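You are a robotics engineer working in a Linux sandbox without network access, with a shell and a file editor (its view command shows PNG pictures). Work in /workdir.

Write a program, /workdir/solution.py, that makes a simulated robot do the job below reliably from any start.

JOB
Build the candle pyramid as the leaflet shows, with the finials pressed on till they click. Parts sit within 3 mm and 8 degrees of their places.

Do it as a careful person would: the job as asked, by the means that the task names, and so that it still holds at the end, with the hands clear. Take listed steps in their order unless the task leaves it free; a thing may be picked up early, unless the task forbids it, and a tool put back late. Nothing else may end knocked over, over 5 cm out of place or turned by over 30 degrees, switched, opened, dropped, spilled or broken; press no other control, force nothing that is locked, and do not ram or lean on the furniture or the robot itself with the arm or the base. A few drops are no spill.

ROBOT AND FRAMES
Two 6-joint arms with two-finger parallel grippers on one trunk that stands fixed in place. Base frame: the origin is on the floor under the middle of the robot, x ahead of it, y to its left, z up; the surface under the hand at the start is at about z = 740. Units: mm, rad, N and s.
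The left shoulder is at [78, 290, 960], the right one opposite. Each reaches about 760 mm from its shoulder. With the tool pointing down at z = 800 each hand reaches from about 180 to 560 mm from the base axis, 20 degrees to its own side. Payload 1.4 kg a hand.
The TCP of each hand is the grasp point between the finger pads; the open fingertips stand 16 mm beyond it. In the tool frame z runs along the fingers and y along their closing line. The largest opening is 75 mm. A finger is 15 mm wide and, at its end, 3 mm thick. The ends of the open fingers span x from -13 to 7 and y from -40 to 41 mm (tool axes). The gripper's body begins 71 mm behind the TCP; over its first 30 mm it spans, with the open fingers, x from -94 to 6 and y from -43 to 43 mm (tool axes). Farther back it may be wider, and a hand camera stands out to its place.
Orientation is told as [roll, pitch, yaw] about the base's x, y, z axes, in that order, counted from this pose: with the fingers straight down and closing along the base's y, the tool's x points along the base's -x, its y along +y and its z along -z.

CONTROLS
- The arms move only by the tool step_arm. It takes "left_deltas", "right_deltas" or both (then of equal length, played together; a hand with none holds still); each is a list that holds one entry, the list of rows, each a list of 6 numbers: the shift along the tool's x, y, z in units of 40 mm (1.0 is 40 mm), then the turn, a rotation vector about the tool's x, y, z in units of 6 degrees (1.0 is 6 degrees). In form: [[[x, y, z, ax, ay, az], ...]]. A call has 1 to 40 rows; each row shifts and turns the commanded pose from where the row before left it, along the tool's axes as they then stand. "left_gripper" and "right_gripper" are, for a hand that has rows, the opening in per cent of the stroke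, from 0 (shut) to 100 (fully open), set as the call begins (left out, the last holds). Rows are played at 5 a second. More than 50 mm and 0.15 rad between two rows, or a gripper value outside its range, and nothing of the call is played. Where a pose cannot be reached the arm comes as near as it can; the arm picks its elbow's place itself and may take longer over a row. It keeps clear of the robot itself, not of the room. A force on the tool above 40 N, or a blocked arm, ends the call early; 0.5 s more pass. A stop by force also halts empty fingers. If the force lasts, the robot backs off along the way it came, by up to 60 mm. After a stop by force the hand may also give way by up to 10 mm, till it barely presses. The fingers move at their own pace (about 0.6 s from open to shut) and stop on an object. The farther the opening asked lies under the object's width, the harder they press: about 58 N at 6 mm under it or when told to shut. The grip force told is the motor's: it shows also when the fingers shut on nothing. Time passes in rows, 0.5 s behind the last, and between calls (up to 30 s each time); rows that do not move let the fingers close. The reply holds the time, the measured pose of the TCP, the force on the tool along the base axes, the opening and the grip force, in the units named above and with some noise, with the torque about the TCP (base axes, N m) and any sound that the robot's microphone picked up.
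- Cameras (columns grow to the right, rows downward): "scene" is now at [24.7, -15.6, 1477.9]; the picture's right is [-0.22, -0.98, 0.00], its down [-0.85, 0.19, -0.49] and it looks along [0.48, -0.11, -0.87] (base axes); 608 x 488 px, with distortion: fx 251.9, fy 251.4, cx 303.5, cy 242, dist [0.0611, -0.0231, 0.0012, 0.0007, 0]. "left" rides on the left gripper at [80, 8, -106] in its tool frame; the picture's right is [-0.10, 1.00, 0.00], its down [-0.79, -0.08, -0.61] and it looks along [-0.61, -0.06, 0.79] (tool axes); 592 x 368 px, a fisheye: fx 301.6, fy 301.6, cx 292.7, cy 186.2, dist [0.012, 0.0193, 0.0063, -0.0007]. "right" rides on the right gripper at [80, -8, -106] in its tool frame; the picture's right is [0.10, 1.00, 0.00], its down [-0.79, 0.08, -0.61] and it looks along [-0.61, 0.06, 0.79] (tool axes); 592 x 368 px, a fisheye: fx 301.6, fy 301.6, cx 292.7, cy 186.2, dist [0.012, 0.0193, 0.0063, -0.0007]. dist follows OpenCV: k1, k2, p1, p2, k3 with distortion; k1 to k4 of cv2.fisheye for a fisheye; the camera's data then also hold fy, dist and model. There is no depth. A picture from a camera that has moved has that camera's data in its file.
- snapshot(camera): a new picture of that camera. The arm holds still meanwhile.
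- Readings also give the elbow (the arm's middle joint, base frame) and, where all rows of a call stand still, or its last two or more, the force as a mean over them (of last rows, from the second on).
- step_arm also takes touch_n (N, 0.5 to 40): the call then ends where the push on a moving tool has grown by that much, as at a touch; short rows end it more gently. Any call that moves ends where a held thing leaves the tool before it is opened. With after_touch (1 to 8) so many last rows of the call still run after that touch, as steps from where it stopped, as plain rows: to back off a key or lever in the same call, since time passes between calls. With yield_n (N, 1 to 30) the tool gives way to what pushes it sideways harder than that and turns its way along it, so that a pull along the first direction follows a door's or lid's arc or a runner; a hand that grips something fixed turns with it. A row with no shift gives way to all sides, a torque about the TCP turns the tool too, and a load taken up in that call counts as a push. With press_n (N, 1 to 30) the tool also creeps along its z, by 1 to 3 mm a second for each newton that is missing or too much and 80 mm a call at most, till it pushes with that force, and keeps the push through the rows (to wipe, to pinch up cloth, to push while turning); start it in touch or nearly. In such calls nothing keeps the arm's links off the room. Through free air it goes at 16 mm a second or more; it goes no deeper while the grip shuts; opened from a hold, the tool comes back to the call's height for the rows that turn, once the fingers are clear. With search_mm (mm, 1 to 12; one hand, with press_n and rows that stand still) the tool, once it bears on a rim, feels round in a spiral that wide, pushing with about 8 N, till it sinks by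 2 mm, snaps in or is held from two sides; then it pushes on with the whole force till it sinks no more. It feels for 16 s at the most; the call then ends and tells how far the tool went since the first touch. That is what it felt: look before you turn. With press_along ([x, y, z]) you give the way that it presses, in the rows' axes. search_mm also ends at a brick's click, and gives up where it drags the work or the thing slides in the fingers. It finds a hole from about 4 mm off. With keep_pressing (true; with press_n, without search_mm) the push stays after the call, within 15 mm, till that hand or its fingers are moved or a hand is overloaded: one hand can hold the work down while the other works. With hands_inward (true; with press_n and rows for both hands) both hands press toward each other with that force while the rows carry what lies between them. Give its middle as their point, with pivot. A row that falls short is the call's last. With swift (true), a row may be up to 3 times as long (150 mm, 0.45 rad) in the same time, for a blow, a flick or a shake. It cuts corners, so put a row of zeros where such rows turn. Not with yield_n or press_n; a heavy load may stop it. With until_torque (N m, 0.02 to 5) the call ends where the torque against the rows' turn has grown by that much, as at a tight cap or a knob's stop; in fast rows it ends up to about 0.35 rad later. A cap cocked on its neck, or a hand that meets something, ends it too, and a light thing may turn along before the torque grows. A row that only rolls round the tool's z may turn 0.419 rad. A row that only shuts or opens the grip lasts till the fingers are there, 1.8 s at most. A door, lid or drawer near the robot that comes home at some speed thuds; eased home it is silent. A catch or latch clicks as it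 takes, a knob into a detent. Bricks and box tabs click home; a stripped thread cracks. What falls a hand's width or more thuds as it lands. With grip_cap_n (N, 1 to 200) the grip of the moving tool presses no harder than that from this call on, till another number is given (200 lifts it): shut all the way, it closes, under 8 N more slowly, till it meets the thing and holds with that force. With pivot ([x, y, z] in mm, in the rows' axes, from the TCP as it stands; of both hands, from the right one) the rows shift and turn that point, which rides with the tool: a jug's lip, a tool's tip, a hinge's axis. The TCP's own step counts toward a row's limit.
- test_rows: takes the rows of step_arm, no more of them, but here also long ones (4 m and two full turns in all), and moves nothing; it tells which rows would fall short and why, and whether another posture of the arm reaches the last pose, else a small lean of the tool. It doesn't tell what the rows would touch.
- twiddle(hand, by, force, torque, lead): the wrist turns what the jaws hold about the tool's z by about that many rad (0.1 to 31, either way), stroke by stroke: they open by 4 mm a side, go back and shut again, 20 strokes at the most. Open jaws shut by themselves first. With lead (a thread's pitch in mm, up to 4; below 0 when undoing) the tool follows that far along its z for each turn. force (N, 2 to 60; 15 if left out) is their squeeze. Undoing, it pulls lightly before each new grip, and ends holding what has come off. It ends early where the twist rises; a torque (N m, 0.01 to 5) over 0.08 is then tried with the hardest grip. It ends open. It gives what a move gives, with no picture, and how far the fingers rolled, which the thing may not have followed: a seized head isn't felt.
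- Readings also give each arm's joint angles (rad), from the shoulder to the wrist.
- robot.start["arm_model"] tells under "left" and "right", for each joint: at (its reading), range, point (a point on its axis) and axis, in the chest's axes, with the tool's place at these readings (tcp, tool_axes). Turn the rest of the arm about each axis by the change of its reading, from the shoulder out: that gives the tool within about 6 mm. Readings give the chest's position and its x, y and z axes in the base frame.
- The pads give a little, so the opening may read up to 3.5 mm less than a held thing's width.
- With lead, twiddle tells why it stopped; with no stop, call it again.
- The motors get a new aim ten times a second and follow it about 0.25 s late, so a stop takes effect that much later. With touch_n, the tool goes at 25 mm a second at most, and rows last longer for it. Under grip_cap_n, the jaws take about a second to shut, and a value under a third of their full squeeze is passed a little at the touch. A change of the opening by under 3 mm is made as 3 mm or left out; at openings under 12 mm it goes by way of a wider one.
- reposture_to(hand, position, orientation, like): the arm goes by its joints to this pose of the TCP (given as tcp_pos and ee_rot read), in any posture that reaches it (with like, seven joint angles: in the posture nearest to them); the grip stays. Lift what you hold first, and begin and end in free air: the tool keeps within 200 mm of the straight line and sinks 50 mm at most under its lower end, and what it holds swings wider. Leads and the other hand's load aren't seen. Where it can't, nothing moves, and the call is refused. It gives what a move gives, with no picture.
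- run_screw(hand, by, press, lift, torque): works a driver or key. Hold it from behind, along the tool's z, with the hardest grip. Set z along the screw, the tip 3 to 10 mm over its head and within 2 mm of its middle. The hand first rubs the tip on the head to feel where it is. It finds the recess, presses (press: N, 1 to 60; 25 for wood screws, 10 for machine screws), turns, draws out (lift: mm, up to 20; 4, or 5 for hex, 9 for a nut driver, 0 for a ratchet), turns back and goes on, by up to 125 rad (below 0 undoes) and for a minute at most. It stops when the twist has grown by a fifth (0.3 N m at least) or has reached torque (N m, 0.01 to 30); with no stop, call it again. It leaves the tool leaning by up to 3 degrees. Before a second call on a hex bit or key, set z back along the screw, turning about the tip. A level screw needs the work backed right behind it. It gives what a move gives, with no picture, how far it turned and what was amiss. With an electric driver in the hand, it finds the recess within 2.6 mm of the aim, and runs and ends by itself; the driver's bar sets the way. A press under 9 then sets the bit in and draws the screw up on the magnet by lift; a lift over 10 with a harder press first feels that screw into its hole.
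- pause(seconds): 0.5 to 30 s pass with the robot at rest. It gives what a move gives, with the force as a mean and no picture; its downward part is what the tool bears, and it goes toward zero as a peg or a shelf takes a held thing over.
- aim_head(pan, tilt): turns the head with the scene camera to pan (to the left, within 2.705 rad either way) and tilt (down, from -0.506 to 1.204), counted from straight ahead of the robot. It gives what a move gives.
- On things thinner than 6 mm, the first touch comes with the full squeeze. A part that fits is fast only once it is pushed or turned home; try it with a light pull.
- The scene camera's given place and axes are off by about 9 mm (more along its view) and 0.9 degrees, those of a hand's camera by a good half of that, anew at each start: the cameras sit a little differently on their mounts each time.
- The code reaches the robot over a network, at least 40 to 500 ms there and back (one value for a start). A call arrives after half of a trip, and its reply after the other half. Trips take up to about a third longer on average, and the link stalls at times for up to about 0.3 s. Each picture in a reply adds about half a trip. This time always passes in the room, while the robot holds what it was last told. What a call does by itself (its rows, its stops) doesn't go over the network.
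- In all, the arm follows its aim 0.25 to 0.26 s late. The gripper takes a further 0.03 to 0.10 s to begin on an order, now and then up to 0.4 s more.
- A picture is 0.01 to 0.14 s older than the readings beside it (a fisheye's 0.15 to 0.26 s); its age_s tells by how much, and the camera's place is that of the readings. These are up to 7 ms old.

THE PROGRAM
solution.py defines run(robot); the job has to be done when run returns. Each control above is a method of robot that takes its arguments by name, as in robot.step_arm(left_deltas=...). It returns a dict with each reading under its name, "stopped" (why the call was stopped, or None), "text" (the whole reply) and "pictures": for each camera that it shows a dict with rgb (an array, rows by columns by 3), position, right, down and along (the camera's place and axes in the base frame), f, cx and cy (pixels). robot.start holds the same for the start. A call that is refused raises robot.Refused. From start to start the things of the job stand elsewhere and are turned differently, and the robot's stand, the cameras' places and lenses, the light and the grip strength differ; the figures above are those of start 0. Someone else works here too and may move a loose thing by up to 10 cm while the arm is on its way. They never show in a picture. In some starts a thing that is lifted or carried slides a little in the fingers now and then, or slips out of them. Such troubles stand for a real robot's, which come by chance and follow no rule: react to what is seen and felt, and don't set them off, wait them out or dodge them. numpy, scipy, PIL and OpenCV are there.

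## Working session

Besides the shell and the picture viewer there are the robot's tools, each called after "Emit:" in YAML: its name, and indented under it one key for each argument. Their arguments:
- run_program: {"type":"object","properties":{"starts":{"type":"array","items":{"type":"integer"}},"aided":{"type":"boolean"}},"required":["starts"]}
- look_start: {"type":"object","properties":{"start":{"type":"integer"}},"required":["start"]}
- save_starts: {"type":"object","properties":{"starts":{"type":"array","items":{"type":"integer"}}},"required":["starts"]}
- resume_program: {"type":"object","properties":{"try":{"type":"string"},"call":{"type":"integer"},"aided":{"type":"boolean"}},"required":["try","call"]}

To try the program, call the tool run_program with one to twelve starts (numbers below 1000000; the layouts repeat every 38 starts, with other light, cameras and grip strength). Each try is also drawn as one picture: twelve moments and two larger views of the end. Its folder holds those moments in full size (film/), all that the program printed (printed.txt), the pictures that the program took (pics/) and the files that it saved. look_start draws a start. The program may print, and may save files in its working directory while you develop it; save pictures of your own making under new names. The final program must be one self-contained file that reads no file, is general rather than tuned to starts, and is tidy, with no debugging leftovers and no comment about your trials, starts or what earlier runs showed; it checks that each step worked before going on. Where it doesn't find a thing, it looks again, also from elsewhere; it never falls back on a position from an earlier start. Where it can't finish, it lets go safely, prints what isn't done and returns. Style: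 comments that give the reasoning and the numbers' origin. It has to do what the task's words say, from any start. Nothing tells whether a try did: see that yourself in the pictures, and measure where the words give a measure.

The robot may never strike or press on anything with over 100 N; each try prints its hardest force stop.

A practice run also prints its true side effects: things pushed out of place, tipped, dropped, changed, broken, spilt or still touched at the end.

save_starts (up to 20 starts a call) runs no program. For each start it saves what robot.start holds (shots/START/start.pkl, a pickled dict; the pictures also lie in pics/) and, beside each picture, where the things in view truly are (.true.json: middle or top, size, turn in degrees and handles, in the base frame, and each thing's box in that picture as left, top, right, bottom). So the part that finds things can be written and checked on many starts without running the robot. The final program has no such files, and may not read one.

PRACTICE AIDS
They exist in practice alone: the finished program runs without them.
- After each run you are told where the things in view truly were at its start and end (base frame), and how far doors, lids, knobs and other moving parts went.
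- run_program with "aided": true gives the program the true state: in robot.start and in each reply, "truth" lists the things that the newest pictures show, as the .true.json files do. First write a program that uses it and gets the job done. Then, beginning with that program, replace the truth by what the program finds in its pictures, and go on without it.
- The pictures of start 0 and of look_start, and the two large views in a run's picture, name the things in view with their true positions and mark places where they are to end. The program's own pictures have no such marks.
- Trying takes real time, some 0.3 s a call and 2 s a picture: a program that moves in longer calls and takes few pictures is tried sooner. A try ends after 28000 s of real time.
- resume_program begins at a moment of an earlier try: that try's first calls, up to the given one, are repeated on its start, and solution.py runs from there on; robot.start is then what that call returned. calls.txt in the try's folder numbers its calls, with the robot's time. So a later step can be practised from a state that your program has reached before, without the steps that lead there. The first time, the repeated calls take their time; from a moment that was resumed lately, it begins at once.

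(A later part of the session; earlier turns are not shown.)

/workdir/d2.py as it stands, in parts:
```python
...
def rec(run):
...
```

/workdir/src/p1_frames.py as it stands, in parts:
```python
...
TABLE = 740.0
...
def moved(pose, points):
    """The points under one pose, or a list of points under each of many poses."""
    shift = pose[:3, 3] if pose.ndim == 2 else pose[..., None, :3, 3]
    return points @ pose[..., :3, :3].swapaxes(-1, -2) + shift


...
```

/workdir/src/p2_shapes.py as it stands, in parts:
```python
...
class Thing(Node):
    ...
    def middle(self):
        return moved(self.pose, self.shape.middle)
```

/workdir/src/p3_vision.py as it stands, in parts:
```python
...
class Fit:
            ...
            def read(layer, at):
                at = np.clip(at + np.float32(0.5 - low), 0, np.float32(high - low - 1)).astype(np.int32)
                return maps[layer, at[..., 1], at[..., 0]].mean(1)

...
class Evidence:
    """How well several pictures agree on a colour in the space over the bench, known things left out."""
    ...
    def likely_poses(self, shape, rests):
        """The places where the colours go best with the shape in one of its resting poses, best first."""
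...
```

```bash
cd /workdir && cat src/p4_arm.py
```

```text
# ---------------------------------------------------------------- arms

# Lengths and ranges follow from the robot's arm model. The joints are, in this order: swivel,
# shoulder, elbow, wrist, sideways wrist and roll, signed so that both arms are alike.
LINKS, KINK = np.array([264.0, np.hypot(60, 245), 74.0]), np.arctan2(60, 245)
TOOL = np.array([44.0, 0.0, 166.4])
LOWEST = np.array([-2.0, -1.535, KINK + 0.1, -1.535, -1.535, -2.059])
HIGHEST = np.array([2.0, 2.059, 3.0, 1.535, 1.535, 2.059])


def slopes(angles):
    """How far upper arm, forearm and wrist link lean from straight up."""
    return np.cumsum(angles[..., 1:4], -1) - [0, KINK, 0]


def skeleton(angles):
    """The elbow and the two wrist joints, counted from the arm's root."""
    out, up = (np.cumsum(LINKS * part(slopes(angles)), -1)[..., None] for part in (np.sin, np.cos))
    return (20 + out) * level(angles[..., :1]) + up * UP


def tool_pose(angles):
    rotation = turn_z(angles[..., 0]) @ turn_y(slopes(angles)[..., 2]) @ turn_x(angles[..., 4]) @ turn_z(angles[..., 5])
    return frame(skeleton(angles)[..., 2, :] + rotation @ TOOL, rotation)


def tool_angles(pose):
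    """The inverse of tool_pose. Out of reach, the elbow comes out straight, which is past its range."""
    joint = pose[..., :3, 3] - pose[..., :3, :3] @ TOOL
    swivel = bearing(joint)
    rest = turn_z(-swivel) @ pose[..., :3, :3]
    slope = np.arctan2(rest[..., 0, 2], rest[..., 2, 2]) % (2 * np.pi)
    out = np.hypot(joint[..., 0], joint[..., 1]) - 20 - LINKS[2] * np.sin(slope)
    up = joint[..., 2] - LINKS[2] * np.cos(slope)
    bend = np.arccos(np.clip((out ** 2 + up ** 2 - LINKS[:2] @ LINKS[:2]) / (2 * LINKS[0] * LINKS[1]), -1, 1))
    shoulder = np.arctan2(out, up) - np.arctan2(LINKS[1] * np.sin(bend), LINKS[0] + LINKS[1] * np.cos(bend))
    return np.stack([swivel, shoulder, bend + KINK, slope - shoulder - bend - KINK,
                     -np.arcsin(rest[..., 1, 2].clip(-1, 1)), np.arctan2(rest[..., 1, 0], rest[..., 1, 1])], -1)


def leeway(angles):
    """How far the joints are from the ends of their ranges, at the least."""
    return np.minimum(angles - LOWEST, HIGHEST - angles).min(-1)


def weight_levers(angles):
    """About how the hand's weight loads each joint, scaled to a range of order one."""
    sines = np.sin(slopes(angles))
    wrist = (LINKS[2] + 80 * np.cos(angles[..., 4])) * sines[..., 2]
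    elbow = wrist + LINKS[1] * sines[..., 1]
    shoulder = elbow + LINKS[0] * sines[..., 0]
    sideways = np.sin(angles[..., 4]) * np.cos(slopes(angles)[..., 2])
    return np.stack([0 * wrist, (shoulder - 350) / 400, elbow / 250 - 1, wrist / 150, sideways, 0 * wrist], -1)


def between(start, end, count):
    return start + (end - start) * np.arange(1, count + 1)[:, None] / count


def strides(start, end, length, angle):
    """How many steps of at most that length and turn the tool needs between two sets of joint angles."""
    poses = tool_pose(np.linspace(start, end, 7))
    steps = twist_of(inverse(poses[:-1]) @ poses[1:]).reshape(-1, 2, 3)
    return int((6 * np.linalg.norm(steps, axis=2) / [length, angle]).max()) + 1


class Calibration:
    """What an arm's readings get wrong, as numbers in units of their usual size."""
    SIZES = np.r_[np.array([1.5, 1.5, 1.5, 4, 2.5, 3]) * DEG,   # zero of each joint
                  np.full(4, 0.7 * DEG),                        # sag of the four loaded joints
                  np.full(6, 0.002),                            # play of each joint
                  12, 12, 5,                                    # place of the arm's root
                  sigmas(1, 3, 0.25, 0.1)]                      # the tool, where its camera sees it
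    USUAL_PLAY = np.array([6.5, 3.0, 0.5, 2.0, 6.0, 3.5]) / 1000

    def __init__(self, side, numbers):
        self.numbers = numbers
        self.zeros, sag, play, root, seat = np.split(numbers * self.SIZES, [6, 10, 16, 19])
        self.sag, self.play = np.r_[0, sag, 0], self.USUAL_PLAY + play
        self.root, self.seat = root + [60, 300 * side, 960], twist(seat)

    def pose(self, angles):
        return shifted(tool_pose(angles + self.zeros + self.sag * weight_levers(angles)), self.root) @ self.seat

    def angles(self, pose):
        true = tool_angles(shifted(pose @ inverse(self.seat), -self.root))
        angles = true - self.zeros
        angles -= self.sag * weight_levers(angles - self.sag * weight_levers(angles))
        return np.where(true[..., 2:3] > KINK + 1e-3, angles, true)


class Stopped(Trouble):
    """The robot ended a move before its last row."""


class Arm(Node):
    """One arm. As a node it is the true pose of its tool, as well as that is known.

    A joint moves only while its aim leads it by more than its friction allows. So every
    aim is given that lead, and a joint that is to stay put gets none, which locks it.
    """
    STIFFNESS = np.array([80, 80, 80, 10, 10, 10]) * 1000.0     # N mm / rad, from pushes on the bench

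    def __init__(self, robot, name):
        super().__init__(np.eye(4), sigmas(2.5, 2, 0.3, 0.3))
        self.robot, self.name, self.side = robot, name, 1 if name == "left" else -1
        self.calibration = Calibration(self.side, np.zeros(25))
        # The camera's nominal seat, as the robot's description gives it.
        self.mount = frame([80, 8 * self.side, -106], turn_z((90 + 5.6 * self.side) * DEG) @ turn_x(-37.66 * DEG))
        self.fingers = [Thing(shape, np.eye(4), FIXED, self) for shape in FINGERS]
        self.hand = self.fingers + [Thing(PALM, np.eye(4), FIXED, self)]
        self.held, self.heard = None, ""
        self.trim = np.eye(4)
        self.sense = np.zeros(6)    # on which side of its play each motor lies, from -1 to 1
        # For each joint: the lead at which it rests unloaded, and the further lead that friction takes.
        self.leads = np.c_[np.zeros(6), [0.010, 0.023, 0.014, 0.024, 0.020, 0.017]]
        self.doubt = np.tile(np.diag([0.01, 0.005]) ** 2, (6, 1, 1))
        self.motors = self.motors_in(robot.start)
        self.aim = self.motors.copy()
        self.read(robot.start)

    def motors_in(self, reply):
        """The joint readings, sharpened with the tool's pose, which is told in finer steps."""
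        told, flip = reply[self.name + "_joint angles"], -self.side
        angles = np.array([flip * told[0], told[1], told[3], told[4], flip * (told[5] - np.pi / 2), flip * told[6]])
        rotation = Rotation.from_euler("xyz", reply[self.name + "_ee_rot"]).as_matrix() @ attitude(0, 0)
        pose = frame(np.subtract(reply[self.name + "_tcp_pos"], [60, 300 * self.side, 960]), rotation)
        misfits = twist_of(inverse(pose) @ tool_pose(angles + 1e-5 * np.eye(7, 6))) / np.repeat([0.1, 0.001], 3)
        rates = np.r_[(misfits[:6] - misfits[6]).T / 1e-5, np.eye(6) / 0.0006]
        return angles - np.linalg.lstsq(rates, np.r_[misfits[6], np.zeros(6)], rcond=None)[0]

    def read(self, reply, passed=()):
        """Takes in a reply's readings; passed are the motor angles that were meant to come before."""
        now = self.motors_in(reply)
        way = np.array([*passed, now])
        way[:-1] += between(0, now - way[-2], len(passed)) if len(passed) else 0
        for motors in way:
            self.sense = np.clip(self.sense + (motors - self.motors) / self.calibration.play.clip(0.001), -1, 1)
            self.motors = motors
        self.opening = reply[self.name + "_opening"]
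        for side, finger in zip((-1, 1), self.fingers):
            finger.local = frame([0, side * self.opening / 2, 0])
        self.local = self.pose_at(self.angles)

    @property
    def angles(self):
        return self.motors - self.calibration.play * self.sense

    def pose_at(self, angles):
        pose = self.calibration.pose(angles)
        return frame(pose[..., :3, 3] + self.trim[:3, 3], self.trim[:3, :3] @ pose[..., :3, :3])

    def angles_at(self, pose):
        return self.calibration.angles(frame(pose[..., :3, 3] - self.trim[:3, 3], self.trim[:3, :3].T @ pose[..., :3, :3]))

    def keep_trim(self):
        """Keeps what a look has changed in the tool's pose, for the moves near here."""
        plain = self.calibration.pose(self.angles)
        self.trim = frame(self.local[:3, 3] - plain[:3, 3], self.local[:3, :3] @ plain[:3, :3].T)

    def drop_trim(self):
        self.trim = np.eye(4)
        self.local = self.pose_at(self.angles)

    def rates(self, point):
        """How a point that rides with the tool moves with each joint, in mm / rad."""
        places = moved(self.pose_at(self.angles + 1e-5 * np.eye(6)), moved(inverse(self.pose), point)[None])
        return (places[:, 0] - point).T / 1e-5

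    def play(self, aims, passed=(), opening=None):
        """Sends aims for the joints as rows, split where a row would be over the robot's limits."""
        rows = [self.aim]
        for aim in np.clip(aims, LOWEST + 0.003, HIGHEST - 0.003):
            rows.extend(between(rows[-1], aim, strides(rows[-1], aim, 48, 0.145)))
        poses = tool_pose(np.array(rows))
        deltas = (twist_of(inverse(poses[:-1]) @ poses[1:]) / np.repeat([40, 6 * DEG], 3)).round(7)
        grip = {} if opening is None else {self.name + "_gripper": float(np.clip(opening / 0.75, 0, 100))}
        self.heard = ""
        for first in range(0, len(deltas), 40):
            reply = self.robot.step_arm(**{self.name + "_deltas": [deltas[first:first + 40].tolist()]}, **grip)
            self.heard += reply["text"]
            if reply["stopped"] or "as far as the arm can" in reply["text"]:
                self.read(reply)
                self.aim = self.motors.copy()
                self.doubt[:, 0, 0] += 0.03 ** 2
                raise Stopped(f"the {self.name} arm stopped: {reply['stopped'] or 'a row fell short'}")
        self.aim = rows[-1]
        self.read(reply, passed)

    def follow(self, path, opening=None, learn=True, rest=2):
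        """Moves the joints through a path, a row to each point. Contact would spoil the learning."""
        start, before = self.angles, self.motors
        here, way, aims, passed = start, np.zeros(6), [], []
        for goal in path:
            going = np.abs(goal - here) > 0.0004
            way, here = np.where(going, np.sign(goal - here), way), np.where(going, goal, here)
            passed.append(here + self.calibration.play * np.where(way, way, self.sense))
            aims.append(passed[-1] + self.leads[:, 0] + self.leads[:, 1] * way)
        # A first row takes up play and most of the friction, so that all joints set off together.
        wind_up = aims[0] - (path[0] - start) - 0.2 * (aims[0] - passed[0] - self.leads[:, 0])
        self.play([wind_up] * (len(path) > 1) + aims + aims[-1:] * rest + [passed[-1] + self.leads[:, 0]], passed, opening)
        self.doubt += np.diag([0.008, 0.003]) ** 2 * (np.abs(here - start).max() + 0.003)
        if learn:
            self.learn(aims[-1], way, np.abs(self.motors - before) > 0.0006)

    def learn(self, aim, way, stirred):
        """A Kalman step on the leads. A joint that was to move and did not needs more than it had."""
        for joint in np.flatnonzero(way):
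            rate = np.array([1, way[joint]])
            lead = aim[joint] - self.motors[joint] + (0 if stirred[joint] else 0.0015 * way[joint])
            gain = self.doubt[joint] @ rate / (rate @ self.doubt[joint] @ rate + 0.002 ** 2)
            self.leads[joint] += gain * (lead - rate @ self.leads[joint])
            self.doubt[joint] -= np.outer(gain, rate @ self.doubt[joint])

    def sweep(self, corners, opening=None):
        """Moves briskly through sets of joint angles, slowing down at each."""
        path = [self.angles]
        for corner in corners:
            count = strides(path[-1], corner, 36, 0.11)
            shares = np.cumsum([0.35, 0.7] + [1] * max(count - 2, 0) + [0.65, 0.3])
            path.extend(path[-1] + (corner - path[-1]) * shares[:, None] / shares[-1])
        self.follow(path[1:], opening)

    def glide(self, goal, stride=10.0, **options):
        """Moves the tool in a straight line, by that many mm a row."""
        step = twist_of(inverse(self.pose) @ goal)
        count = int(max(np.linalg.norm(step[:3]) / stride, np.linalg.norm(step[3:]) / 0.05)) + 2
        path = self.angles_at(self.pose @ np.array([twist(part) for part in between(0, step, count)]))
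        if leeway(path).min() < -0.01:
            raise Trouble(f"the {self.name} arm does not reach")
        self.follow(path, **options)

    def grip(self, opening):
        self.follow([self.angles], opening, learn=False, rest=3)

    def push(self, force, point):
        """Pushes straight down at a point with that force, through the joints' stiffness."""
        torques = self.rates(point).T @ (-force * UP)
        lead = torques / self.STIFFNESS
        aim = self.motors + self.leads[:, 0] + lead + np.clip(lead, -self.leads[:, 1], self.leads[:, 1])
        self.play(between(self.aim, aim, 4))
```

```bash
cd /workdir && cat src/p5_survey.py; cat t4.py; cat d2.py; cat src/dev_rec.py; cat exp.py
```

```text
# ---------------------------------------------------------------- survey

# Looks for either hand: x, y to its own side, z, then in degrees the heading toward the middle,
# the lean and a sideways tilt. They cover the bench, turn every joint both ways, and stay
# 80 mm over the tallest part, more than an arm is off before it is calibrated.
SURVEY = [(230, 330, 990, 0, -7, 0), (430, 330, 1010, -10, 8, 0), (520, 230, 1000, 60, 30, -15),
          (420, 230, 1000, 95, 6, 0), (400, 60, 1000, 85, 12, -10), (420, 60, 1010, 10, 10, 10),
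          (235, 70, 990, 0, -7, 0), (380, 110, 1000, -65, 5, 15), (330, 220, 980, 40, 35, 0)]
PARKED = np.array([0.7, 0.1, 1.65, 1.2, 0, 0])
STANDING = sigmas(1.5, 0.2, 0.2, 2)


class Shot:
    """A hand's picture with the readings beside it and the fits of the things that it shows."""

    def __init__(self, arm, picture):
        self.arm, self.motors, self.sense, self.fits = arm, arm.motors, arm.sense, {}
        self.view = View(picture, arm.mount, FIXED, arm)
        self.view.balance(self.view.bench)

    def place_view(self, slack):
        calibration = self.arm.calibration
        self.view.hang(None, calibration.pose(self.motors - calibration.play * self.sense) @ self.arm.mount, slack)


def find_mount(arm, shots):
    """Finds how the camera sits on the hand, from the fingers in its pictures."""
    camera = Node(arm.mount, sigmas(4, 4, 0.6, 0.6), arm)
    for shot in shots:
        shot.view.hang(camera, camera.pose, FIXED)
    for _ in range(2):
        fits = measure([(shot.view, finger) for shot in shots[::-2] for finger in arm.fingers], arm.hand)
        camera.slack = sigmas(1, 1, 0.3, 0.3)
    if np.median([fit.quality for fit in fits]) < GOOD:
        raise Trouble(f"the {arm.name} camera does not show its fingers")
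    arm.mount = camera.local
    for shot in shots:
        shot.view.screen_with(arm.hand)


def calibrate(shots):
    """Finds the arms' errors and the things' places on the bench that best explain all fits."""
    rows = [(shot, thing, fit) for shot in shots for thing, fit in shot.fits.items()]
    arms = list(dict.fromkeys(shot.arm for shot, _, _ in rows))
    things = list(dict.fromkeys(thing for _, thing, _ in rows))
    of_arm = np.array([arms.index(shot.arm) for shot, _, _ in rows])
    of_thing = [things.index(thing) for _, thing, _ in rows]
    motors, sense = np.array([(shot.motors, shot.sense) for shot, _, _ in rows]).swapaxes(0, 1)
    unseen = inverse(np.array([shot.arm.mount @ fit.pose for shot, _, fit in rows]))
    strengths, axes = np.linalg.eigh([fit.information for _, _, fit in rows])
    weights = axes * np.sqrt(strengths.clip(0))[:, None]
    before, size = np.array([thing.pose for thing in things]), len(Calibration.SIZES)

    def unpacked(numbers):
        steps = numbers[size * len(arms):].reshape(-1, 3) * [20, 20, 0.3]
        return ([Calibration(arm.side, numbers[size * k:size * (k + 1)]) for k, arm in enumerate(arms)],
                frame(before[:, :3, 3] + steps * [1, 1, 0], turn_z(steps[:, 2]) @ before[:, :3, :3]))

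    def misfits(numbers, trust):
        calibrations, poses = unpacked(numbers)
        tools = np.array([each.pose(motors - each.play * sense) for each in calibrations])[of_arm, range(len(rows))]
        errors = np.einsum("ni,nij->nj", twist_of(unseen @ inverse(tools) @ poses[of_thing]), weights)
        return np.r_[(errors * trust).ravel(), numbers]

    numbers, trust = np.concatenate([arm.calibration.numbers for arm in arms] + [np.zeros(3 * len(things))]), 0.1
    for _ in range(3):
        numbers = least_squares(misfits, numbers, args=(trust,), max_nfev=3, x_scale=10.0).x
        errors = misfits(numbers, 1.0)[:6 * len(rows)].reshape(-1, 6)
        # An arm repeats itself less well than a fit does, and a fit that is far off is a wrong one.
        trust = 0.4 / np.sqrt(1 + (errors ** 2).sum(1, keepdims=True) / 12 ** 2)
    calibrations, poses = unpacked(numbers)
    for arm, calibration in zip(arms, calibrations):
        arm.calibration = calibration
        arm.drop_trim()
    for thing, pose in zip(things, poses):
        thing.hang(None, pose, STANDING)
    return np.linalg.norm(errors, axis=1)


class Bench:
    """What is known of the bench: the arms, the things on it and the pictures taken of it."""

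    def __init__(self, robot):
        self.robot, self.arms = robot, [Arm(robot, "left"), Arm(robot, "right")]
        self.things, self.views = [], []

    def all(self, shape):
        return [thing for thing in self.things if thing.shape is shape]

    def picture(self, camera):
        return self.robot.snapshot(camera=camera)["pictures"][camera]

    def head_view(self):
        picture = self.picture("scene")
        axes = Rotation.from_matrix(np.transpose([picture["right"], picture["down"], picture["along"]]))
        view = View(picture, frame(picture["position"], axes.as_matrix()), sigmas(0.1, 6, 0.1, 0.1))
        view.balance(view.bench)
        return view

    def shoot(self, arm):
        # The pause lets the arm settle, since a picture is older than the readings.
        arm.read(self.robot.pause(seconds=0.5))
        return Shot(arm, self.picture(arm.name))

    def survey(self):
        for arm in self.arms:
            arm.sweep([PARKED * [arm.side, 1, 1, 1, 1, 1]], 75)
        self.robot.aim_head(pan=0.0, tilt=1.05)
        overview = self.head_view()
        for shape in (BASE, CROWN, WHEEL, TURNTABLE, LONG_RACK, WIDE_RACK):
            self.find(shape, 1, [overview], [shape.resting()])
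        shots = []
        for arm in self.arms:
            own = []
            for x, y, z, *degrees in SURVEY:
                heading, lean, tilt = np.array(degrees) * DEG * [-arm.side, 1, arm.side]
                arm.sweep([arm.angles_at(frame([x, y * arm.side, z], attitude(heading, lean) @ turn_x(tilt)))])
                own.append(self.shoot(arm))
            find_mount(arm, own)
            for shot in own:
                shot.place_view(FIXED)
            own.sort(key=lambda shot: -visible(shot.view, self.things[0], []))
            for shot in own:
                known = sum(len(other.fits) > 1 for other in own)
                self.sight(shot, sigmas(16, 10, 3, 2.5) / (1 + known), sigmas(4, 0.1, 0.1, 8) / (1 + known))
                if len(shot.fits) > 1 and known < 4:
                    calibrate(shots + own)
            shots += own
            calibrate(shots)
        for shot in shots:
            self.sight(shot, sigmas(2, 2, 0.3, 0.3), STANDING)
        self.errors = calibrate(shots)
        for shot in shots:
            shot.place_view(sigmas(0.7, 0.7, 0.1, 0.1))
        self.views, self.shots = [shot.view for shot in shots], shots
        self.find(LEAFLET, 1, self.views, [LEAFLET.resting()])
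        # The racks' holes leave these feet so high over the bench.
        for shape, count, height in ((CANDLE, 4, 4), (PILLAR, 4, 13), (SHAFT, 1, 4)):
            self.find(shape, count, self.views, [shape.resting(0, height)])
        for shape in (TREE, FINIAL):
            self.find(shape, 4, self.views, [shape.resting(), shape.resting(shape.lying)])

    def sight(self, shot, view_slack, thing_slack):
        """Fits the things in one of the survey's pictures. Their places are left to the calibration."""
        shot.place_view(view_slack)
        doubles = {thing: Thing(thing.shape, thing.pose, thing_slack) for thing in self.things
                   if visible(shot.view, thing, []) > 0.45}
        fits = measure([(shot.view, double) for double in doubles.values()], list(doubles.values()))
        shot.fits = {thing: fit for thing, fit in zip(doubles, fits) if fit.quality > GOOD}

    def find(self, shape, count, views, rests):
        """Looks for more things of that shape in the views, and adds the best of them."""
        found = []
        for score, pose in Evidence(views, self.things).likely_poses(shape, rests)[:count + 2]:
            thing = Thing(shape, pose, FIXED)
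            merits = [visible(view, thing, self.things) ** 2 / np.linalg.norm(view.place - thing.middle) for view in views]
            best = [views[k] for k in np.argsort(merits)[:-6:-1] if merits[k] > 0.2 * max(merits)]
            if best:
                pose = max((self.try_pose(shape, guess, best[:2], 1.0) for guess in guesses(shape, pose, rests)),
                           key=lambda trial: trial[0])[1]
                found.append((*self.try_pose(shape, pose, best, 0.4), score))
        self.report(shape, found)
        added = []
        for quality, pose, score in sorted(found, key=lambda trial: -trial[0] - trial[2]):
            thing = Thing(shape, pose, STANDING)
            if quality > GOOD and len(added) < count and all(np.linalg.norm(thing.middle - other.middle) > 14 for other in added):
                added.append(thing)
        self.things += added
        return added

    def try_pose(self, shape, pose, views, doubt):
        """Fits the shape near the pose in the views; gives the mean quality and the fitted pose."""
        thing, before = Thing(shape, pose, doubt * sigmas(5, 0.3, 0.5, 15 if shape.reach < 110 else 5)), [view.local for view in views]
        fits = measure([(view, thing) for view in views], self.things)
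        for view, local in zip(views, before):
            view.local = local
        return np.mean([fit.quality for fit in fits]), thing.pose

    def report(self, shape, found):
        pass


def guesses(shape, pose, rests):
    """The poses to try at a place that the colours point to, since they say little about the turn."""
    middle = moved(pose, shape.middle) * [1, 1, 0] + UP * TABLE
    if shape.reach < 35:
        return [frame(middle, turn_z(spin * DEG)) @ rest for rest in rests for spin in range(0, 360 if tilt_of(rest) else 1, 45)]
    spins = [0, 180] if tilt_of(pose) else np.arange(3) * 120 / shape.repeats if shape.repeats > 2 else [0]
    return [frame(middle, turn_z(spin * DEG)) @ shifted(pose, -middle) for spin in spins]


from d2 import *
np.set_printoptions(precision=1,suppress=True,linewidth=250)
for run in sys.argv[1:]:
    r=Replay(run); b=Bench(r); t0=time.time(); out=[]
    Bench.report=lambda s,sh,f: out.append(sh.name[:5]+' '+','.join('%d/%d'%(q*100,sc*100) for q,p,sc in f))
    b.survey(); T=[t for n,k,x in r.L[1:] for t in x.get('truth') or []]; worst={}
    for t in b.things:
        c=[np.linalg.norm((t.middle-x['centre'])[:2]) for x in T if t.shape.name.split()[-1] in x['name']]
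        if c: worst[t.shape.name[:4]]=max(worst.get(t.shape.name[:4],0),round(float(min(c)),1))
    print(run,'%.0fs'%(time.time()-t0),len(b.errors),np.percentile(b.errors,[50,90,100]),' '.join(out)); print('    ',list(worst.values()),[(*t.middle[:2].round().astype(int).tolist(),round(bearing(t.pose[:3,2])/DEG) if tilt_of(t.pose)>1 else 'up') for t in b.all(FINIAL)])
    pickle.dump(dict(things=[(t.shape.name,t.pose) for t in b.things],cal=[(a.calibration.numbers,a.mount) for a in b.arms],views=[v.pose for v in b.views]),open('/workdir/tmp/survey_%s.pkl'%run.split('start')[1],'wb'))
    if len(sys.argv)<3:
        for a in b.arms: c=a.calibration; print(c.zeros/DEG,c.sag/DEG,c.play*1000,c.root,twist_of(c.seat)*[1,1,1,57,57,57])
import os; os.environ['OMP_NUM_THREADS']='1'; os.environ['OPENBLAS_NUM_THREADS']='1'
[os.remove(f) for f in ('/workdir/tmp/a.png',) if os.path.exists(f) and not os.environ.get('KEEP')]
import glob,pickle,time,json,sys
import dev as D
from dev import sheet
for f in sorted(glob.glob('/workdir/src/p[1-8]*.py')): exec(compile(open(f).read(),f,'exec'))
def overlay(view,fits,zoom=3,size=None,pad=12):
    px=np.vstack([f.pixels for f in fits]+[np.zeros((0,2))])
    if not len(px): px=np.array([[0,0],view.size])
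    lo=np.maximum(px.min(0)-pad,0).astype(int); hi=np.minimum(px.max(0)+pad,view.size).astype(int)
    if size: zoom=size/(hi-lo).max()
    im=(np.clip((view.rgb[lo[1]:hi[1],lo[0]:hi[0]]/255.)**.75*1.15,0,1)*255).astype(np.uint8)
    im=cv2.resize(im,None,fx=zoom,fy=zoom,interpolation=cv2.INTER_CUBIC)
    for f in fits:
        W=getattr(f,'weights',None)
        if W is None or len(W)!=len(f.pixels): W=np.zeros(len(f.pixels))
        for p,w in zip(f.pixels,W):
            cv2.circle(im,tuple(int(v) for v in((p-lo+.5)*zoom-.5)*16),20,(0,255,255) if w>.4 else (255,0,255),-1,cv2.LINE_AA,4)
    if view.fisheye: im=im[::-1,::-1].copy()
    cv2.putText(im,' '.join('%.2f'%f.quality for f in fits),(2,12),0,.45,(255,255,0))
    return im
KIND={'base':BASE,'turntable':TURNTABLE,'crown':CROWN,'wheel':WHEEL,'pillar':PILLAR,'candle':CANDLE,'tree':TREE,'shaft':SHAFT}
def things_of(truth): return [Thing(KIND[t['name'].split()[-1]],frame(t['centre'][:2]+t['foot_top_z'][:1],turn_z(t['yaw']*DEG)),[1,1,.5,.005,.005,.05]) for t in truth if t['tilt']<5 and t['name'].split()[-1] in KIND]
def views_of(run,calf):
    log,cs=D.load(run); cal=pickle.load(open(f'/workdir/tmp/cal_start{calf}.pkl','rb')); out=[]
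    for c in cs:
        if c.h=='scene': continue
        D.set_true(c,cal); arm=Node(frame(*D.true_tool(c.h,c.q,cal[c.h])),[3,3,3,.01,.01,.01])
        v=View(log[c.i][2]['pictures'][c.h],inverse(arm.pose)@frame(c.p,c.R),[0]*6,arm); v.balance([-.15,-.15,4.5]); v.truth=c.truth; v.h=c.h; v.open=c.r[c.h+'_opening']
        v.hand=[Thing(s,frame([0,k*v.open/2,0]),[0]*6,arm) for s,k in zip(FINGERS+[PALM],(-1,1,0))]; out.append(v)
    return out
def rec(run):
    d=glob.glob(f'/workdir/runs/{run}')[0]; f=open(d+'/rec.pkl','rb'); L=[]
    try:
        while 1: L.append(pickle.load(f))
    except (EOFError,pickle.UnpicklingError): pass
    files=sorted(glob.glob(d+'/pics/*.png'),key=lambda f:int(f.split('/')[-1].split('_')[0])); by={c:iter([f for f in files if f.endswith(c+'.png')]) for c in('left','right','scene')}
    for n,k,r in L:
        for c,p in r['pictures'].items(): p['file']=next(by[c],None)
    return d,L
def with_rgb(d,r):
    r=dict(r); r['pictures']={c:dict(p,rgb=cv2.imread(p['file'])[...,::-1].copy()) for c,p in r['pictures'].items()}; return r
class Replay:
    class Refused(Exception): pass
    def __init__(s,run): s.d,s.L=rec(run); s.n=0; s.start=with_rgb(s.d,s.L[0][2]); s.truth=s.start.get('truth'); s.time=0
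    def __getattr__(s,name):
        def call(**k):
            s.n+=1
            while s.L[s.n][0]!=name: s.n+=1
            r=s.L[s.n][2]
            if name=='step_arm' and s.n+1<len(s.L) and s.L[s.n+1][0]=='pause': r=s.L[s.n+1][2]
            return with_rgb(s.d,r)
        return call
import pickle, time, sys, traceback
np.set_printoptions(precision=2, suppress=True, linewidth=200)
class Recorder:
    def __init__(s, robot):
        s.robot, s.start, s.Refused, s.f, s.n, s.time = robot, robot.start, robot.Refused, open('rec.pkl', 'wb'), 0, 0
        s.truth = robot.start.get('truth'); s.keep('start', {}, robot.start)
    def keep(s, name, k, r):
        for p in r.get('pictures', {}).values(): p['number'] = s.n
        s.time = r.get('time_s', s.time); s.truth = r.get('truth') or s.truth
        r = dict(r); r['pictures'] = {c: {a: b for a, b in p.items() if a != 'rgb'} for c, p in r.get('pictures', {}).items()}
        pickle.dump((name, k, r), s.f); s.f.flush()
    def __getattr__(s, name):
        if name.startswith('__'): raise AttributeError(name)
        def call(**k):
            r = getattr(s.robot, name)(**k); s.n += 1; s.keep(name, k, r); return r
        return call
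SURVEY=[(230,330,990,0,-7,0),(430,330,1010,-10,8,0),(520,230,1000,60,30,-15),(420,230,1000,95,6,0),(400,60,1000,85,12,-10),(420,60,1010,10,10,10),(235,70,990,0,-7,0),(380,110,1000,-65,5,15),(330,220,980,40,35,0)]
def survey_angles(arm,x,y,z,h,l,r):
    return arm.angles_at(frame([x,y*arm.side,z],attitude(-h*DEG*arm.side,l*DEG)@turn_x(r*DEG*arm.side)))
def run(robot):
    robot=Recorder(robot); arms=[Arm(robot,n) for n in('left','right')]
    park=lambda a:np.array([.7*a.side,.1,1.65,1.2,0,0])
    for a in arms: a.sweep([park(a)])
    robot.aim_head(pan=0,tilt=1.05); robot.snapshot(camera='scene')
    for a in arms:
        for s in SURVEY:
            q=survey_angles(a,*s); a.sweep([q]); e=a.angles-q; m=a.motors
            a.read(robot.pause(seconds=.5)); robot.snapshot(camera=a.name)
            print(a.name,(e*1000).round(),((a.motors-m)*1000).round(1),file=open('o.txt','a'))
        a.sweep([park(a)])
```

```bash
cd /workdir && cat lay.py | head -30; python lay.py | head -60; cat mock.py
```

```text
import json,pickle,numpy as np
for s in range(38):
    d=pickle.load(open(f'shots/{s}/start.pkl','rb'))
    th={}
    for c in ['scene','left','right']:
        for t in json.load(open(f'shots/{s}/pics/000_{c}.true.json'))['things']:
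            th[(t['name'],tuple(t['centre']))]=t
    by={}
    for (n,c),t in th.items(): by.setdefault(n,[]).append(t)
    o=f'{s} '
    for n in by:
        if 'candle' in n: continue
        l=by[n]
        if 'pillar' in n: l=[l[0],l[-1]]
        o+=n.split()[-1][:4]+' '+' '.join(f"{t['centre'][0]:.0f},{t['centre'][1]:.0f}"+(f"T{t['tilt']}" if t['tilt'] else '')+(f"/{t['yaw']:.0f}" if 'base' in n else '') for t in l)+' | '
    print(o)
0 base 585,-49/-89 | turn 421,-306 | crow 585,-240 | shaf 358,-184 | whee 608,164 | pill 388,221 400,78 | tree 413,6 462,83 314,-151 473,-200 | 
1 base 552,-26/-90 | turn 474,-269 | crow 618,-219 | shaf 377,-217 | whee 602,182 | pill 394,243 391,99 | tree 683,-15 350,-307 318,-177 584,-345 | 
2 base 595,-90/-90 | turn 473,-341 | crow 654,-278 | shaf 445,-229 | whee 635,122 | pill 502,200 448,67 | tree 480,-52T101 364,-341 363,-107 593,-385 | 
3 base 445,-40/-90 | turn 343,-306 | crow 547,-244 | shaf 258,-184 | whee 502,185 | pill 295,264 335,125 | tree 312,-92 308,14 201,-186 387,-208 | 
4 base 502,44/-92 | turn 405,-182 | crow 577,-184 | shaf 308,-84 | whee 528,275 | pill 368,342 381,198 | tree 255,300 270,-24 257,-152 260,121 | 
5 base 445,110/-90 | turn 335,-128 | crow 502,-107 | shaf 258,-34 | whee 486,333 | pill 336,423 349,280 | tree 320,173 216,63 206,293 219,129 | 
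6 base 495,-40/-90 | turn 336,-282 | crow 562,-255 | shaf 308,-184 | whee 554,176 | pill 359,268 391,127 | tree 364,-35 258,55 359,-197 630,-22 | 
7 base 631,-42/-86 | turn 488,-278 | crow 648,-273 | shaf 408,-184 | whee 633,165 | pill 481,249 460,106 | tree 352,-63 374,-150 501,-199 500,-11 | 
8 base 545,10/-90 | turn 481,-190 | crow 634,-235 | shaf 358,-134 | whee 622,227 | pill 408,320 401,176 | tree 307,-22 417,-101 321,-89 371,-307 | 
9 base 584,16/174 | turn 468,-233 | crow 619,-214 | shaf 358,-134 | whee 589,232 | pill 405,303 389,160 | tree 302,-144 484,-123 312,-80 404,34 | 
10 base 445,10/-90 | turn 366,-201 | crow 518,-202 | shaf 258,-134 | whee 480,217 | pill 312,277 312,133 | tree 203,185 201,-294 320,10 299,-118 | 
11 base 595,10/-90 | turn 495,-251 | crow 692,-204 | shaf 408,-134 | whee 655,226 | pill 443,303 460,160 | tree 366,-66 723,39 359,-303 609,-309 | 
12 base 621,14/-92 | turn 441,-250 | crow 644,-180 | shaf 386,-152 | whee 648,228 | pill 470,282 476,138 | tree 398,339 461,-9 354,-132 464,-154 | 
13 base 598,112/-76 | turn 434,-141 | crow 580,-94 | shaf 358,-34 | whee 584,336 | pill 400,417 396,273 | tree 416,17 302,-25 298,81T100 587,-194 | 
14 base 486,48/-91 | turn 350,-187 | crow 515,-168 | shaf 299,-69 | whee 487,264 | pill 348,328 347,184 | tree 371,390 205,217 344,69 202,14 | 
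15 base 553,57/-86 | turn 409,-180 | crow 586,-135 | shaf 328,-83 | whee 560,265 | pill 362,327 362,183 | tree 259,28 267,102 418,284 429,63T101 | 
16 base 531,-95/-98 | turn 385,-335 | crow 542,-322 | shaf 317,-244 | whee 526,135 | pill 365,177 339,35 | tree 288,-2T66 272,-339T100 263,-169 382,-242 | 
17 base 449,-31/-92 | turn 312,-292 | crow 489,-253 | shaf 258,-184 | whee 444,175 | pill 311,220 310,76 | tree 293,20 307,292 205,18 297,-109 | 
18 base 436,-54/-90 | turn 351,-222 | crow 485,-240 | shaf 258,-184 | whee 500,186 | pill 328,230 320,87 | tree 573,58 220,-216 270,-221 378,-329 | 
19 base 492,93/-92 | turn 270,-167 | crow 575,-150 | shaf 258,-34 | whee 523,301 | pill 298,411 314,268 | tree 412,-37 365,-28 295,71 301,162 | 
20 base 484,-53/8 | turn 344,-276 | crow 512,-279 | shaf 258,-184 | whee 481,173 | pill 318,215 320,71 | tree 204,47 305,-52 220,-57 260,-255 | 
21 base 545,10/-90 | turn 426,-302 | crow 608,-229 | shaf 358,-134 | whee 553,230 | pill 420,291 406,148 | tree 314,-187 301,84 413,44 416,-22 | 
22 base 453,124/-90 | turn 296,-126 | crow 494,-108 | shaf 258,-34 | whee 461,331 | pill 312,377 312,233 | tree 310,124 208,7 310,-209 220,90 | 
23 base 595,60/-90 | turn 485,-185 | crow 655,-136 | shaf 408,-84 | whee 627,272 | pill 477,358 446,218 | tree 353,107 358,21 505,-109 599,-245 | 
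24 base 595,110/-90 | turn 491,-161 | crow 651,-127 | shaf 415,-15 | whee 629,317 | pill 491,424 487,280 | tree 365,96 356,335 355,190 539,-73 | 
25 base 608,8/-89 | turn 576,-257 | crow 742,-218 | shaf 408,-134 | whee 641,220 | pill 504,293 503,149 | tree 376,339 353,93 460,0 446,-43 | 
26 base 568,19/-87 | turn 446,-240 | crow 602,-238 | shaf 358,-134 | whee 560,243 | pill 402,280 411,136 | tree 312,-203 425,62 307,-113 409,3 | 
27 base 484,12/179 | turn 345,-272 | crow 517,-212 | shaf 258,-134 | whee 495,216 | pill 312,264 306,120 | tree 348,-7 367,294 208,-12 309,60 | 
28 base 534,-49/-85 | turn 392,-274 | crow 571,-268 | shaf 308,-184 | whee 524,169 | pill 362,227 362,83 | tree 257,109 363,34T101 427,33T101 271,-5 | 
29 base 531,54/-85 | turn 399,-150 | crow 535,-140 | shaf 308,-84 | whee 528,284 | pill 369,362 392,220 | tree 267,-32 378,101T101 281,-126 255,271 | 
30 base 450,56/-91 | turn 352,-203 | crow 573,-143 | shaf 258,-67 | whee 430,275 | pill 294,356 292,212 | tree 215,-35 298,64 262,-215 211,-256 | 
31 base 596,-109/-90 | turn 475,-335 | crow 684,-319 | shaf 408,-234 | whee 612,110 | pill 454,220 450,76 | tree 354,-236 370,-282 471,-98 558,-290 | 
32 base 503,106/-90 | turn 393,-148 | crow 547,-92 | shaf 308,-34 | whee 542,315 | pill 363,405 340,263 | tree 418,401 274,-51 443,-32 263,79 | 
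33 base 580,121/-87 | turn 435,-111 | crow 580,-94 | shaf 332,-42 | whee 580,321 | pill 398,408 408,265 | tree 336,-96 303,115 464,354 329,-202 | 
34 base 472,-2/175 | turn 361,-298 | crow 505,-210 | shaf 258,-134 | whee 455,238 | pill 303,296 310,152 | tree 296,79 324,28 316,-224 222,-89 | 
35 base 629,-51/-179 | turn 528,-282 | crow 696,-269 | shaf 422,-209 | whee 697,184 | pill 491,212 486,68 | tree 364,-56 357,17 477,-51 518,-206 | 
36 base 545,60/-90 | turn 437,-201 | crow 609,-156 | shaf 358,-84 | whee 588,263 | pill 413,367 392,225 | tree 413,124 310,-226 301,61 397,-109 | 
37 base 545,110/-90 | turn 474,-108 | crow 630,-118 | shaf 358,-34 | whee 581,330 | pill 434,396 412,253 | tree 301,389 309,97 405,149 307,183 | 
import sys,pickle,json,runpy,os
exec(open('/workdir/kin.py').read())
class M:
    class Refused(Exception): pass
    def __init__(s,n):
        s.start=pickle.load(open(f'/workdir/shots/{n}/start.pkl','rb')); s.start['truth']=json.load(open(f'/workdir/shots/{n}/pics/000_scene.true.json'))['things']
        s.r=dict(s.start); s.c={h:pose(s.r,h) for h in SIDE}; s.t=0
    def rep(s):
        r=dict(s.r); r['text']=''; r['stopped']=None; r['time_s']=s.t
        for h in SIDE: r[h+'_tcp_pos']=list(s.c[h][0]); r[h+'_ee_rot']=list(Rot.from_matrix(s.c[h][1]@R0).as_euler('xyz'))
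        for h in SIDE: q=ik(h,*s.c[h],-.3); t=-SIDE[h]; r[h+"_joint angles"]=[t*q[0],q[1],0,q[2],q[3],t*q[4]+np.pi/2,t*q[5]]
        return r
    def step_arm(s,**k):
        s.t+=.6
        for h in SIDE:
            for row in k.get(h+'_deltas',[[]])[0]:
                p,R=s.c[h]; row=np.array(row); assert np.linalg.norm(row[:3])<1.25 and np.linalg.norm(row[3:])<1.43
                s.c[h]=p+R@row[:3]*40,R@Rot.from_rotvec(np.radians(row[3:]*6)).as_matrix(); s.t+=.2
        return s.rep()
    def __getattr__(s,n): return lambda **k:s.rep()
if __name__=='__main__':
    os.chdir('/workdir/tmp'); m=M(int(sys.argv[1])); G=runpy.run_path('/workdir/solution.py'); G['run'](m); print('mock ok',m.t)
    a=G['Arm'](m,'right')
    for s in G['SURVEY']: q=G['survey_angles'](a,*s); print(q,G['leeway'](q).round(2))
    print(a.pose_at(np.array([-.7,.1,1.65,1.2,0,0]))[:3,3])
```

View /workdir/start0/pics/000_scene.png

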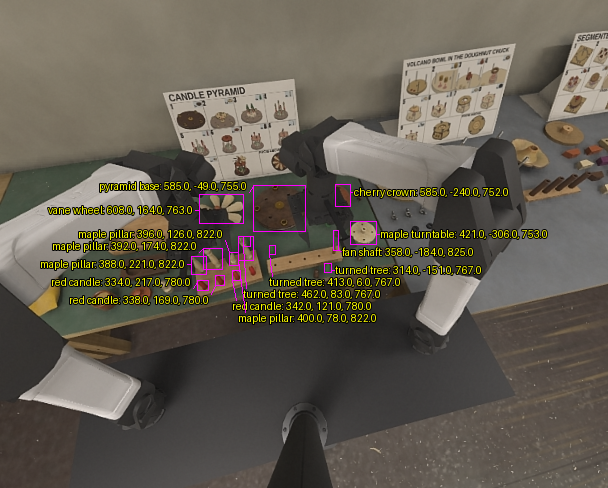

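```bash
cd /workdir && python - <<'E'
s=open('src/p5_survey.py').read()
s=s.replace("""        for score, pose in Evidence(views, self.things).likely_poses(shape, rests)[:count + 2]:""","""        taller = [thing for thing in self.things if thing.top > TABLE + moved(rests[0], shape.middle)[2]]
        for score, pose in Evidence(views, taller).likely_poses(shape, rests)[:count + 2]:""")
open('src/p5_survey.py','w').write(s)
s=open('src/p2_shapes.py').read()
s=s.replace("""        return moved(self.pose, self.shape.middle)
""","""        return moved(self.pose, self.shape.middle)

    @property
    def top(self):
        return moved(self.pose, self.shape.skin)[:, 2].max()
""")
open('src/p2_shapes.py','w').write(s)
E
(python t4.py 017_start0 017_start1 017_start2 017_start3 018_start{5,7,11,13} > tmp/o1.txt 2>&1 &  python t4.py 018_start{16,18,22,25,28,31,35} > tmp/o2.txt 2>&1; wait); cat tmp/o1.txt tmp/o2.txt
```

```text
017_start0 22s 70 [3.4 6.9 9.9] base 68/76,16/38,17/38 crown 86/89,22/35,20/32 vane  92/46,23/43,12/34 turnt 86/89,35/55,27/53 long  96/84,59/70,74/65 wide  25/67,84/63,85/63 leafl 15/33,15/32,38/31 candl 89/40,92/40,90/39,90/39 pilla 69/44,68/34,71/31,70/30,21/25,26/22 fan s 61/31,7/25,14/25 tree 64/63,61/60,60/60,65/58 finia 80/66,77/66,75/60,78/58,50/48,45/42
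     [4.3, 5.5, 5.4, 4.8, 46.5, 5.1, 3.8, 4.4] [(328, -266, 139), (565, -345, -33), (328, -349, -144), (305, -116, -15)]
017_start1 21s 74 [ 4.3  8.4 11. ] base 69/79,17/39,12/35 crown 85/89,22/39,21/34 vane  92/74,23/45,22/35 turnt 78/87,26/61,22/53 long  96/77,61/74,54/67 wide  85/62,29/60,84/59 leafl 57/37,40/37,58/30 candl 87/42,90/38,88/37,90/36 pilla 65/41,70/31,64/27,65/26,26/23,25/22 fan s 61/31,27/26,16/24 tree 64/56,58/54,61/52,58/52 finia 79/66,73/62,80/61,86/60,36/42,34/40
     [6.1, 7.4, 6.8, 5.6, 47.0, 5.8, 5.1, 6.0] [(303, -64, 31), (498, -351, 52), (382, -333, -104), (321, -351, -67)]
017_start2 21s 73 [ 3.6  9.5 14.1] base 66/71,16/35,19/35 crown 89/89,21/37,15/34 vane  89/67,20/40,21/37 turnt 89/89,24/49,27/46 long  95/78,94/70,60/68 wide  44/62,80/61,10/60 leafl 48/36,75/32,62/30 candl 87/46,91/43,90/43,89/41 pilla 69/40,67/37,75/35,75/33,28/24,16/22 fan s 57/30,19/26,21/25 tree 59/63,63/62,61/50,58/48 finia 68/72,79/57,80/53,73/51,35/45,42/42
     [2.9, 4.8, 2.7, 3.6, 47.8, 1.6, 2.7, 4.1] [(719, -150, 174), (356, -144, 73), (352, -186, 27), (353, -401, 120)]
017_start3 21s 69 [ 7.3 13.3 39.5] base 71/82,19/36,17/35 crown 87/88,19/33,13/33 vane  93/73,24/47,19/35 turnt 85/88,31/57,22/55 long  95/89,20/59,50/58 wide  80/71,24/61,68/59 leafl 29/29,15/28,24/28 candl 71/40,89/40,89/39,78/36 pilla 73/36,72/29,70/29,67/27,16/26,15/24 fan s 62/31,18/27,19/23 tree 66/61,66/59,61/55,47/40 finia 81/76,82/67,83/61,52/53,31/41,44/41
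     [11.0, 12.4, 11.8, 12.6, 47.7, 9.5, 11.4, 12.3] [(561, 10, -99), (304, -42, -4), (323, -185, 16), (670, -32, 93)]
018_start5 21s 68 [ 3.5  8.9 18.4] base 66/82,26/38,21/35 crown 87/89,15/34,17/33 vane  90/68,21/54,18/49 turnt 87/89,23/52,24/51 long  85/88,20/54,45/53 wide  64/68,55/62,33/54 leafl 11/32,10/29,8/29 candl 89/40,88/38,89/35,90/32 pilla 65/35,63/25,61/25,24/22,15/21,70/19 fan s 61/28,18/25,6/25 tree 60/55,52/55,55/53,54/52 finia 65/77,82/73,78/70,80/62,44/50,41/47
     [5.0, 4.8, 5.0, 2.8, 42.6, 9.9, 2.7, 5.9] [(378, -27, 80), (330, -29, -50), (242, -159, 17), (571, 58, 145)]
018_start7 22s 76 [ 4.2  7.5 14. ] base 67/72,14/38,18/38 crown 92/90,19/39,19/33 vane  90/67,18/43,29/37 turnt 90/82,32/54,25/54 long  92/83,13/57,52/56 wide  28/63,80/61,80/57 leafl 50/31,56/31,32/29 candl 89/43,88/43,89/42,92/40 pilla 74/42,76/34,71/33,75/32,29/25,21/18 fan s 63/30,18/21,10/21 tree 63/63,66/61,57/57,66/55 finia 87/75,83/74,85/70,83/59,40/42,32/38
     [16.1, 16.0, 17.1, 14.4, 49.8, 16.3, 14.6, 15.1] [(467, -104, 85), (462, -53, -84), (546, -167, -2), (387, -288, -13)]
018_start11 25s 78 [ 4.2  7.6 12.3] base 66/69,23/39,16/37 crown 85/88,21/40,15/36 vane  90/69,21/41,14/39 turnt 88/88,27/58,17/52 long  94/77,73/67,58/65 wide  46/61,80/56,28/51 leafl 32/39,55/32,72/27 candl 89/44,89/38,88/36,93/31 pilla 72/47,72/36,69/31,71/30,29/25,32/18 fan s 58/33,19/26,27/26 tree 58/61,61/52,50/50,53/50,50/42 finia 75/76,76/73,72/70,78/66,42/38,31/36
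     [5.0, 5.1, 8.1, 2.8, 44.2, 6.7, 3.4, 4.9] [(743, -67, 117), (537, -131, 2), (400, -236, -17), (469, -160, -101)]
018_start13 22s 72 [ 4.9  9.3 14.3] base 69/62,11/31,19/31 crown 89/90,19/33,15/33 vane  91/76,19/52,16/44 turnt 91/89,22/56,19/51 long  96/83,60/71,64/66 wide  78/59,66/59,33/55 leafl 45/31,32/31,11/30 candl 88/40,91/38,89/34,87/29 pilla 72/40,68/27,66/27,68/22,22/19,12/18 fan s 59/30,10/28,6/24 tree 61/62,65/61,70/59,53/53 finia 82/74,79/73,83/68,82/63,41/48,43/40
     [4.6, 3.2, 3.5, 2.6, 44.2, 5.9, 3.4, 4.4] [(447, 102, -166), (437, -25, -169), (343, -114, -61), (345, -176, 28)]
018_start16 22s 71 [ 5.1 10.  17.9] base 66/77,16/36,15/35 crown 88/89,12/30,17/29 vane  94/75,22/45,15/31 turnt 78/82,46/61,20/54 long  95/87,28/60,50/59 wide  83/75,68/64,26/58 leafl 15/28,19/28,4/27 candl 88/43,89/39,91/38,89/37 pilla 67/30,23/30,66/28,60/26,61/25,26/24 fan s 63/31,17/23,4/22 tree 60/59,60/56,52/49,74/48 finia 82/69,76/61,82/60,80/57,51/51,37/43
     [14.9, 13.5, 17.5, 12.3, 50.8, 15.8, 11.5, 13.6] [(368, -77, -21), (241, -99, 91), (285, -354, -165), (358, -421, -29)]
018_start18 21s 70 [ 4.1  7.8 14.6] base 67/82,17/38,19/37 crown 89/89,17/38,15/34 vane  93/80,21/50,23/34 turnt 77/86,22/59,33/51 long  60/89,36/60,32/60 wide  82/70,81/65,24/63 leafl 16/30,15/29,18/28 candl 89/41,84/38,83/37,90/33 pilla 74/32,71/30,69/25,16/24,69/24,26/23 fan s 61/31,17/24,8/23 tree 64/57,64/55,62/53,66/51 finia 74/76,84/70,85/62,49/51,61/44,45/43
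     [7.1, 7.8, 5.2, 7.5, 45.3, 5.7, 7.4, 9.0] [(345, -301, 93), (571, 18, 160), (297, -330, 25), (209, -86, -33)]
018_start22 21s 68 [ 4.2  8.2 11.7] base 69/80,17/36,18/30 crown 91/89,14/34,11/31 vane  92/72,21/53,19/47 turnt 90/88,18/55,20/52 long  91/87,70/58,26/57 wide  69/64,39/64,70/62 leafl 13/30,14/29,10/29 candl 91/41,90/39,91/38,89/36,89/30 pilla 67/34,67/27,64/24,66/24,28/20,18/19 fan s 63/28,9/26,9/25 tree 67/60,63/60,61/55,52/50 finia 82/71,79/70,46/50,41/48,42/40,51/40
     [6.7, 8.2, 6.5, 8.5, 48.7, 4.9, 6.4, 7.4] [(319, -44, -66), (316, 22, -145), (685, 187, -36), (191, 199, -132)]
018_start25 21s 76 [2.9 4.9 7.7] base 72/80,23/36,18/36 crown 73/87,25/41,23/34 vane  86/59,22/43,16/36 turnt 71/88,28/53,32/52 long  97/83,21/63,36/59 wide  50/59,84/58,81/57 leafl 22/34,31/33,45/29 candl 88/46,87/40,87/38,93/36 pilla 74/40,71/31,77/30,76/29,30/26,32/21 fan s 66/32,16/23,28/23 tree 63/61,65/61,62/60,62/49 finia 82/75,82/71,84/65,82/61,36/43,43/41
     [13.4, 16.6, 13.2, 14.9, 48.8, 12.0, 13.4, 12.9] [(458, -115, 158), (573, -170, -130), (413, -191, -142), (487, -189, 'up')]
018_start28 21s 72 [ 3.6  6.9 16.5] base 67/78,16/37,17/36 crown 87/89,21/36,19/34 vane  92/49,23/46,16/36 turnt 85/86,28/56,30/54 long  92/88,92/84,67/62 wide  83/67,27/62,83/61 leafl 10/32,11/30,10/30 candl 91/39,90/39,91/37,87/36 pilla 69/38,59/28,68/24,25/24,19/24,58/21 fan s 59/31,16/25,15/22 tree 64/57,65/57,64/54,54/52 finia 76/72,81/71,81/61,79/58,47/49,42/43
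     [6.6, 9.3, 5.5, 7.5, 48.6, 4.5, 6.4, 6.1] [(407, -185, -171), (364, -104, 65), (269, -260, -2), (286, -317, -142)]
018_start31 23s 62 [ 4.8  7.6 10.5] base 67/69,23/34,15/34 crown 82/89,20/42,20/33 vane  90/62,22/38,16/34 turnt 80/84,21/53,24/42 long  95/74,70/69,95/66 wide  46/61,40/58,31/58 leafl 21/35,37/31,19/30 candl 89/44,65/37,89/37,67/37 pilla 74/44,65/37,64/35,68/34,21/25,27/22 fan s 59/30,22/27,10/24 tree 66/63,62/53,56/50,62/48 finia 75/67,77/59,81/57,76/57,49/45,37/40
     [7.4, 9.4, 8.3, 6.2, 43.9, 6.2, 4.7, 7.4] [(561, -238, -33), (394, -373, -140), (361, -324, -52), (364, -188, 20)]
018_start35 26s 74 [ 4.   9.1 14. ] base 65/78,13/39,17/34 crown 86/88,22/39,18/35 vane  91/75,19/43,17/37 turnt 78/85,28/54,17/52 long  95/77,95/77,66/75 wide  25/65,41/61,83/60 leafl 10/37,73/24,22/24 candl 87/48,86/43,86/42,87/41 pilla 78/43,73/37,77/36,75/36,28/28,23/21 fan s 59/29,17/27,16/24 tree 62/61,63/60,62/60,62/55 finia 65/70,83/65,82/62,78/59,40/42,30/41
     [16.2, 16.6, 20.5, 12.5, 45.6, 17.7, 12.6, 14.8] [(344, -118, 65), (418, -271, -108), (411, -333, -119), (532, 108, -122)]
```

```bash
cd /workdir && cat > t5.py <<'E'
from d2 import *
ims=[]
for run in sys.argv[1:]:
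    d,L=rec(run); p=[r['pictures']['scene'] for n,k,r in L if n=='snapshot' and 'scene' in r['pictures']][0]
    im=cv2.imread(p['file'])[60:380,100:500]; ims.append(cv2.resize(im,None,fx=2,fy=2,interpolation=cv2.INTER_CUBIC))
cv2.imwrite('tmp/a.png',np.vstack([np.hstack(ims[:2]),np.hstack(ims[2:4])]))
E
python t5.py 018_start22 017_start3 018_start18 018_start35
```

```text
(no output)
```

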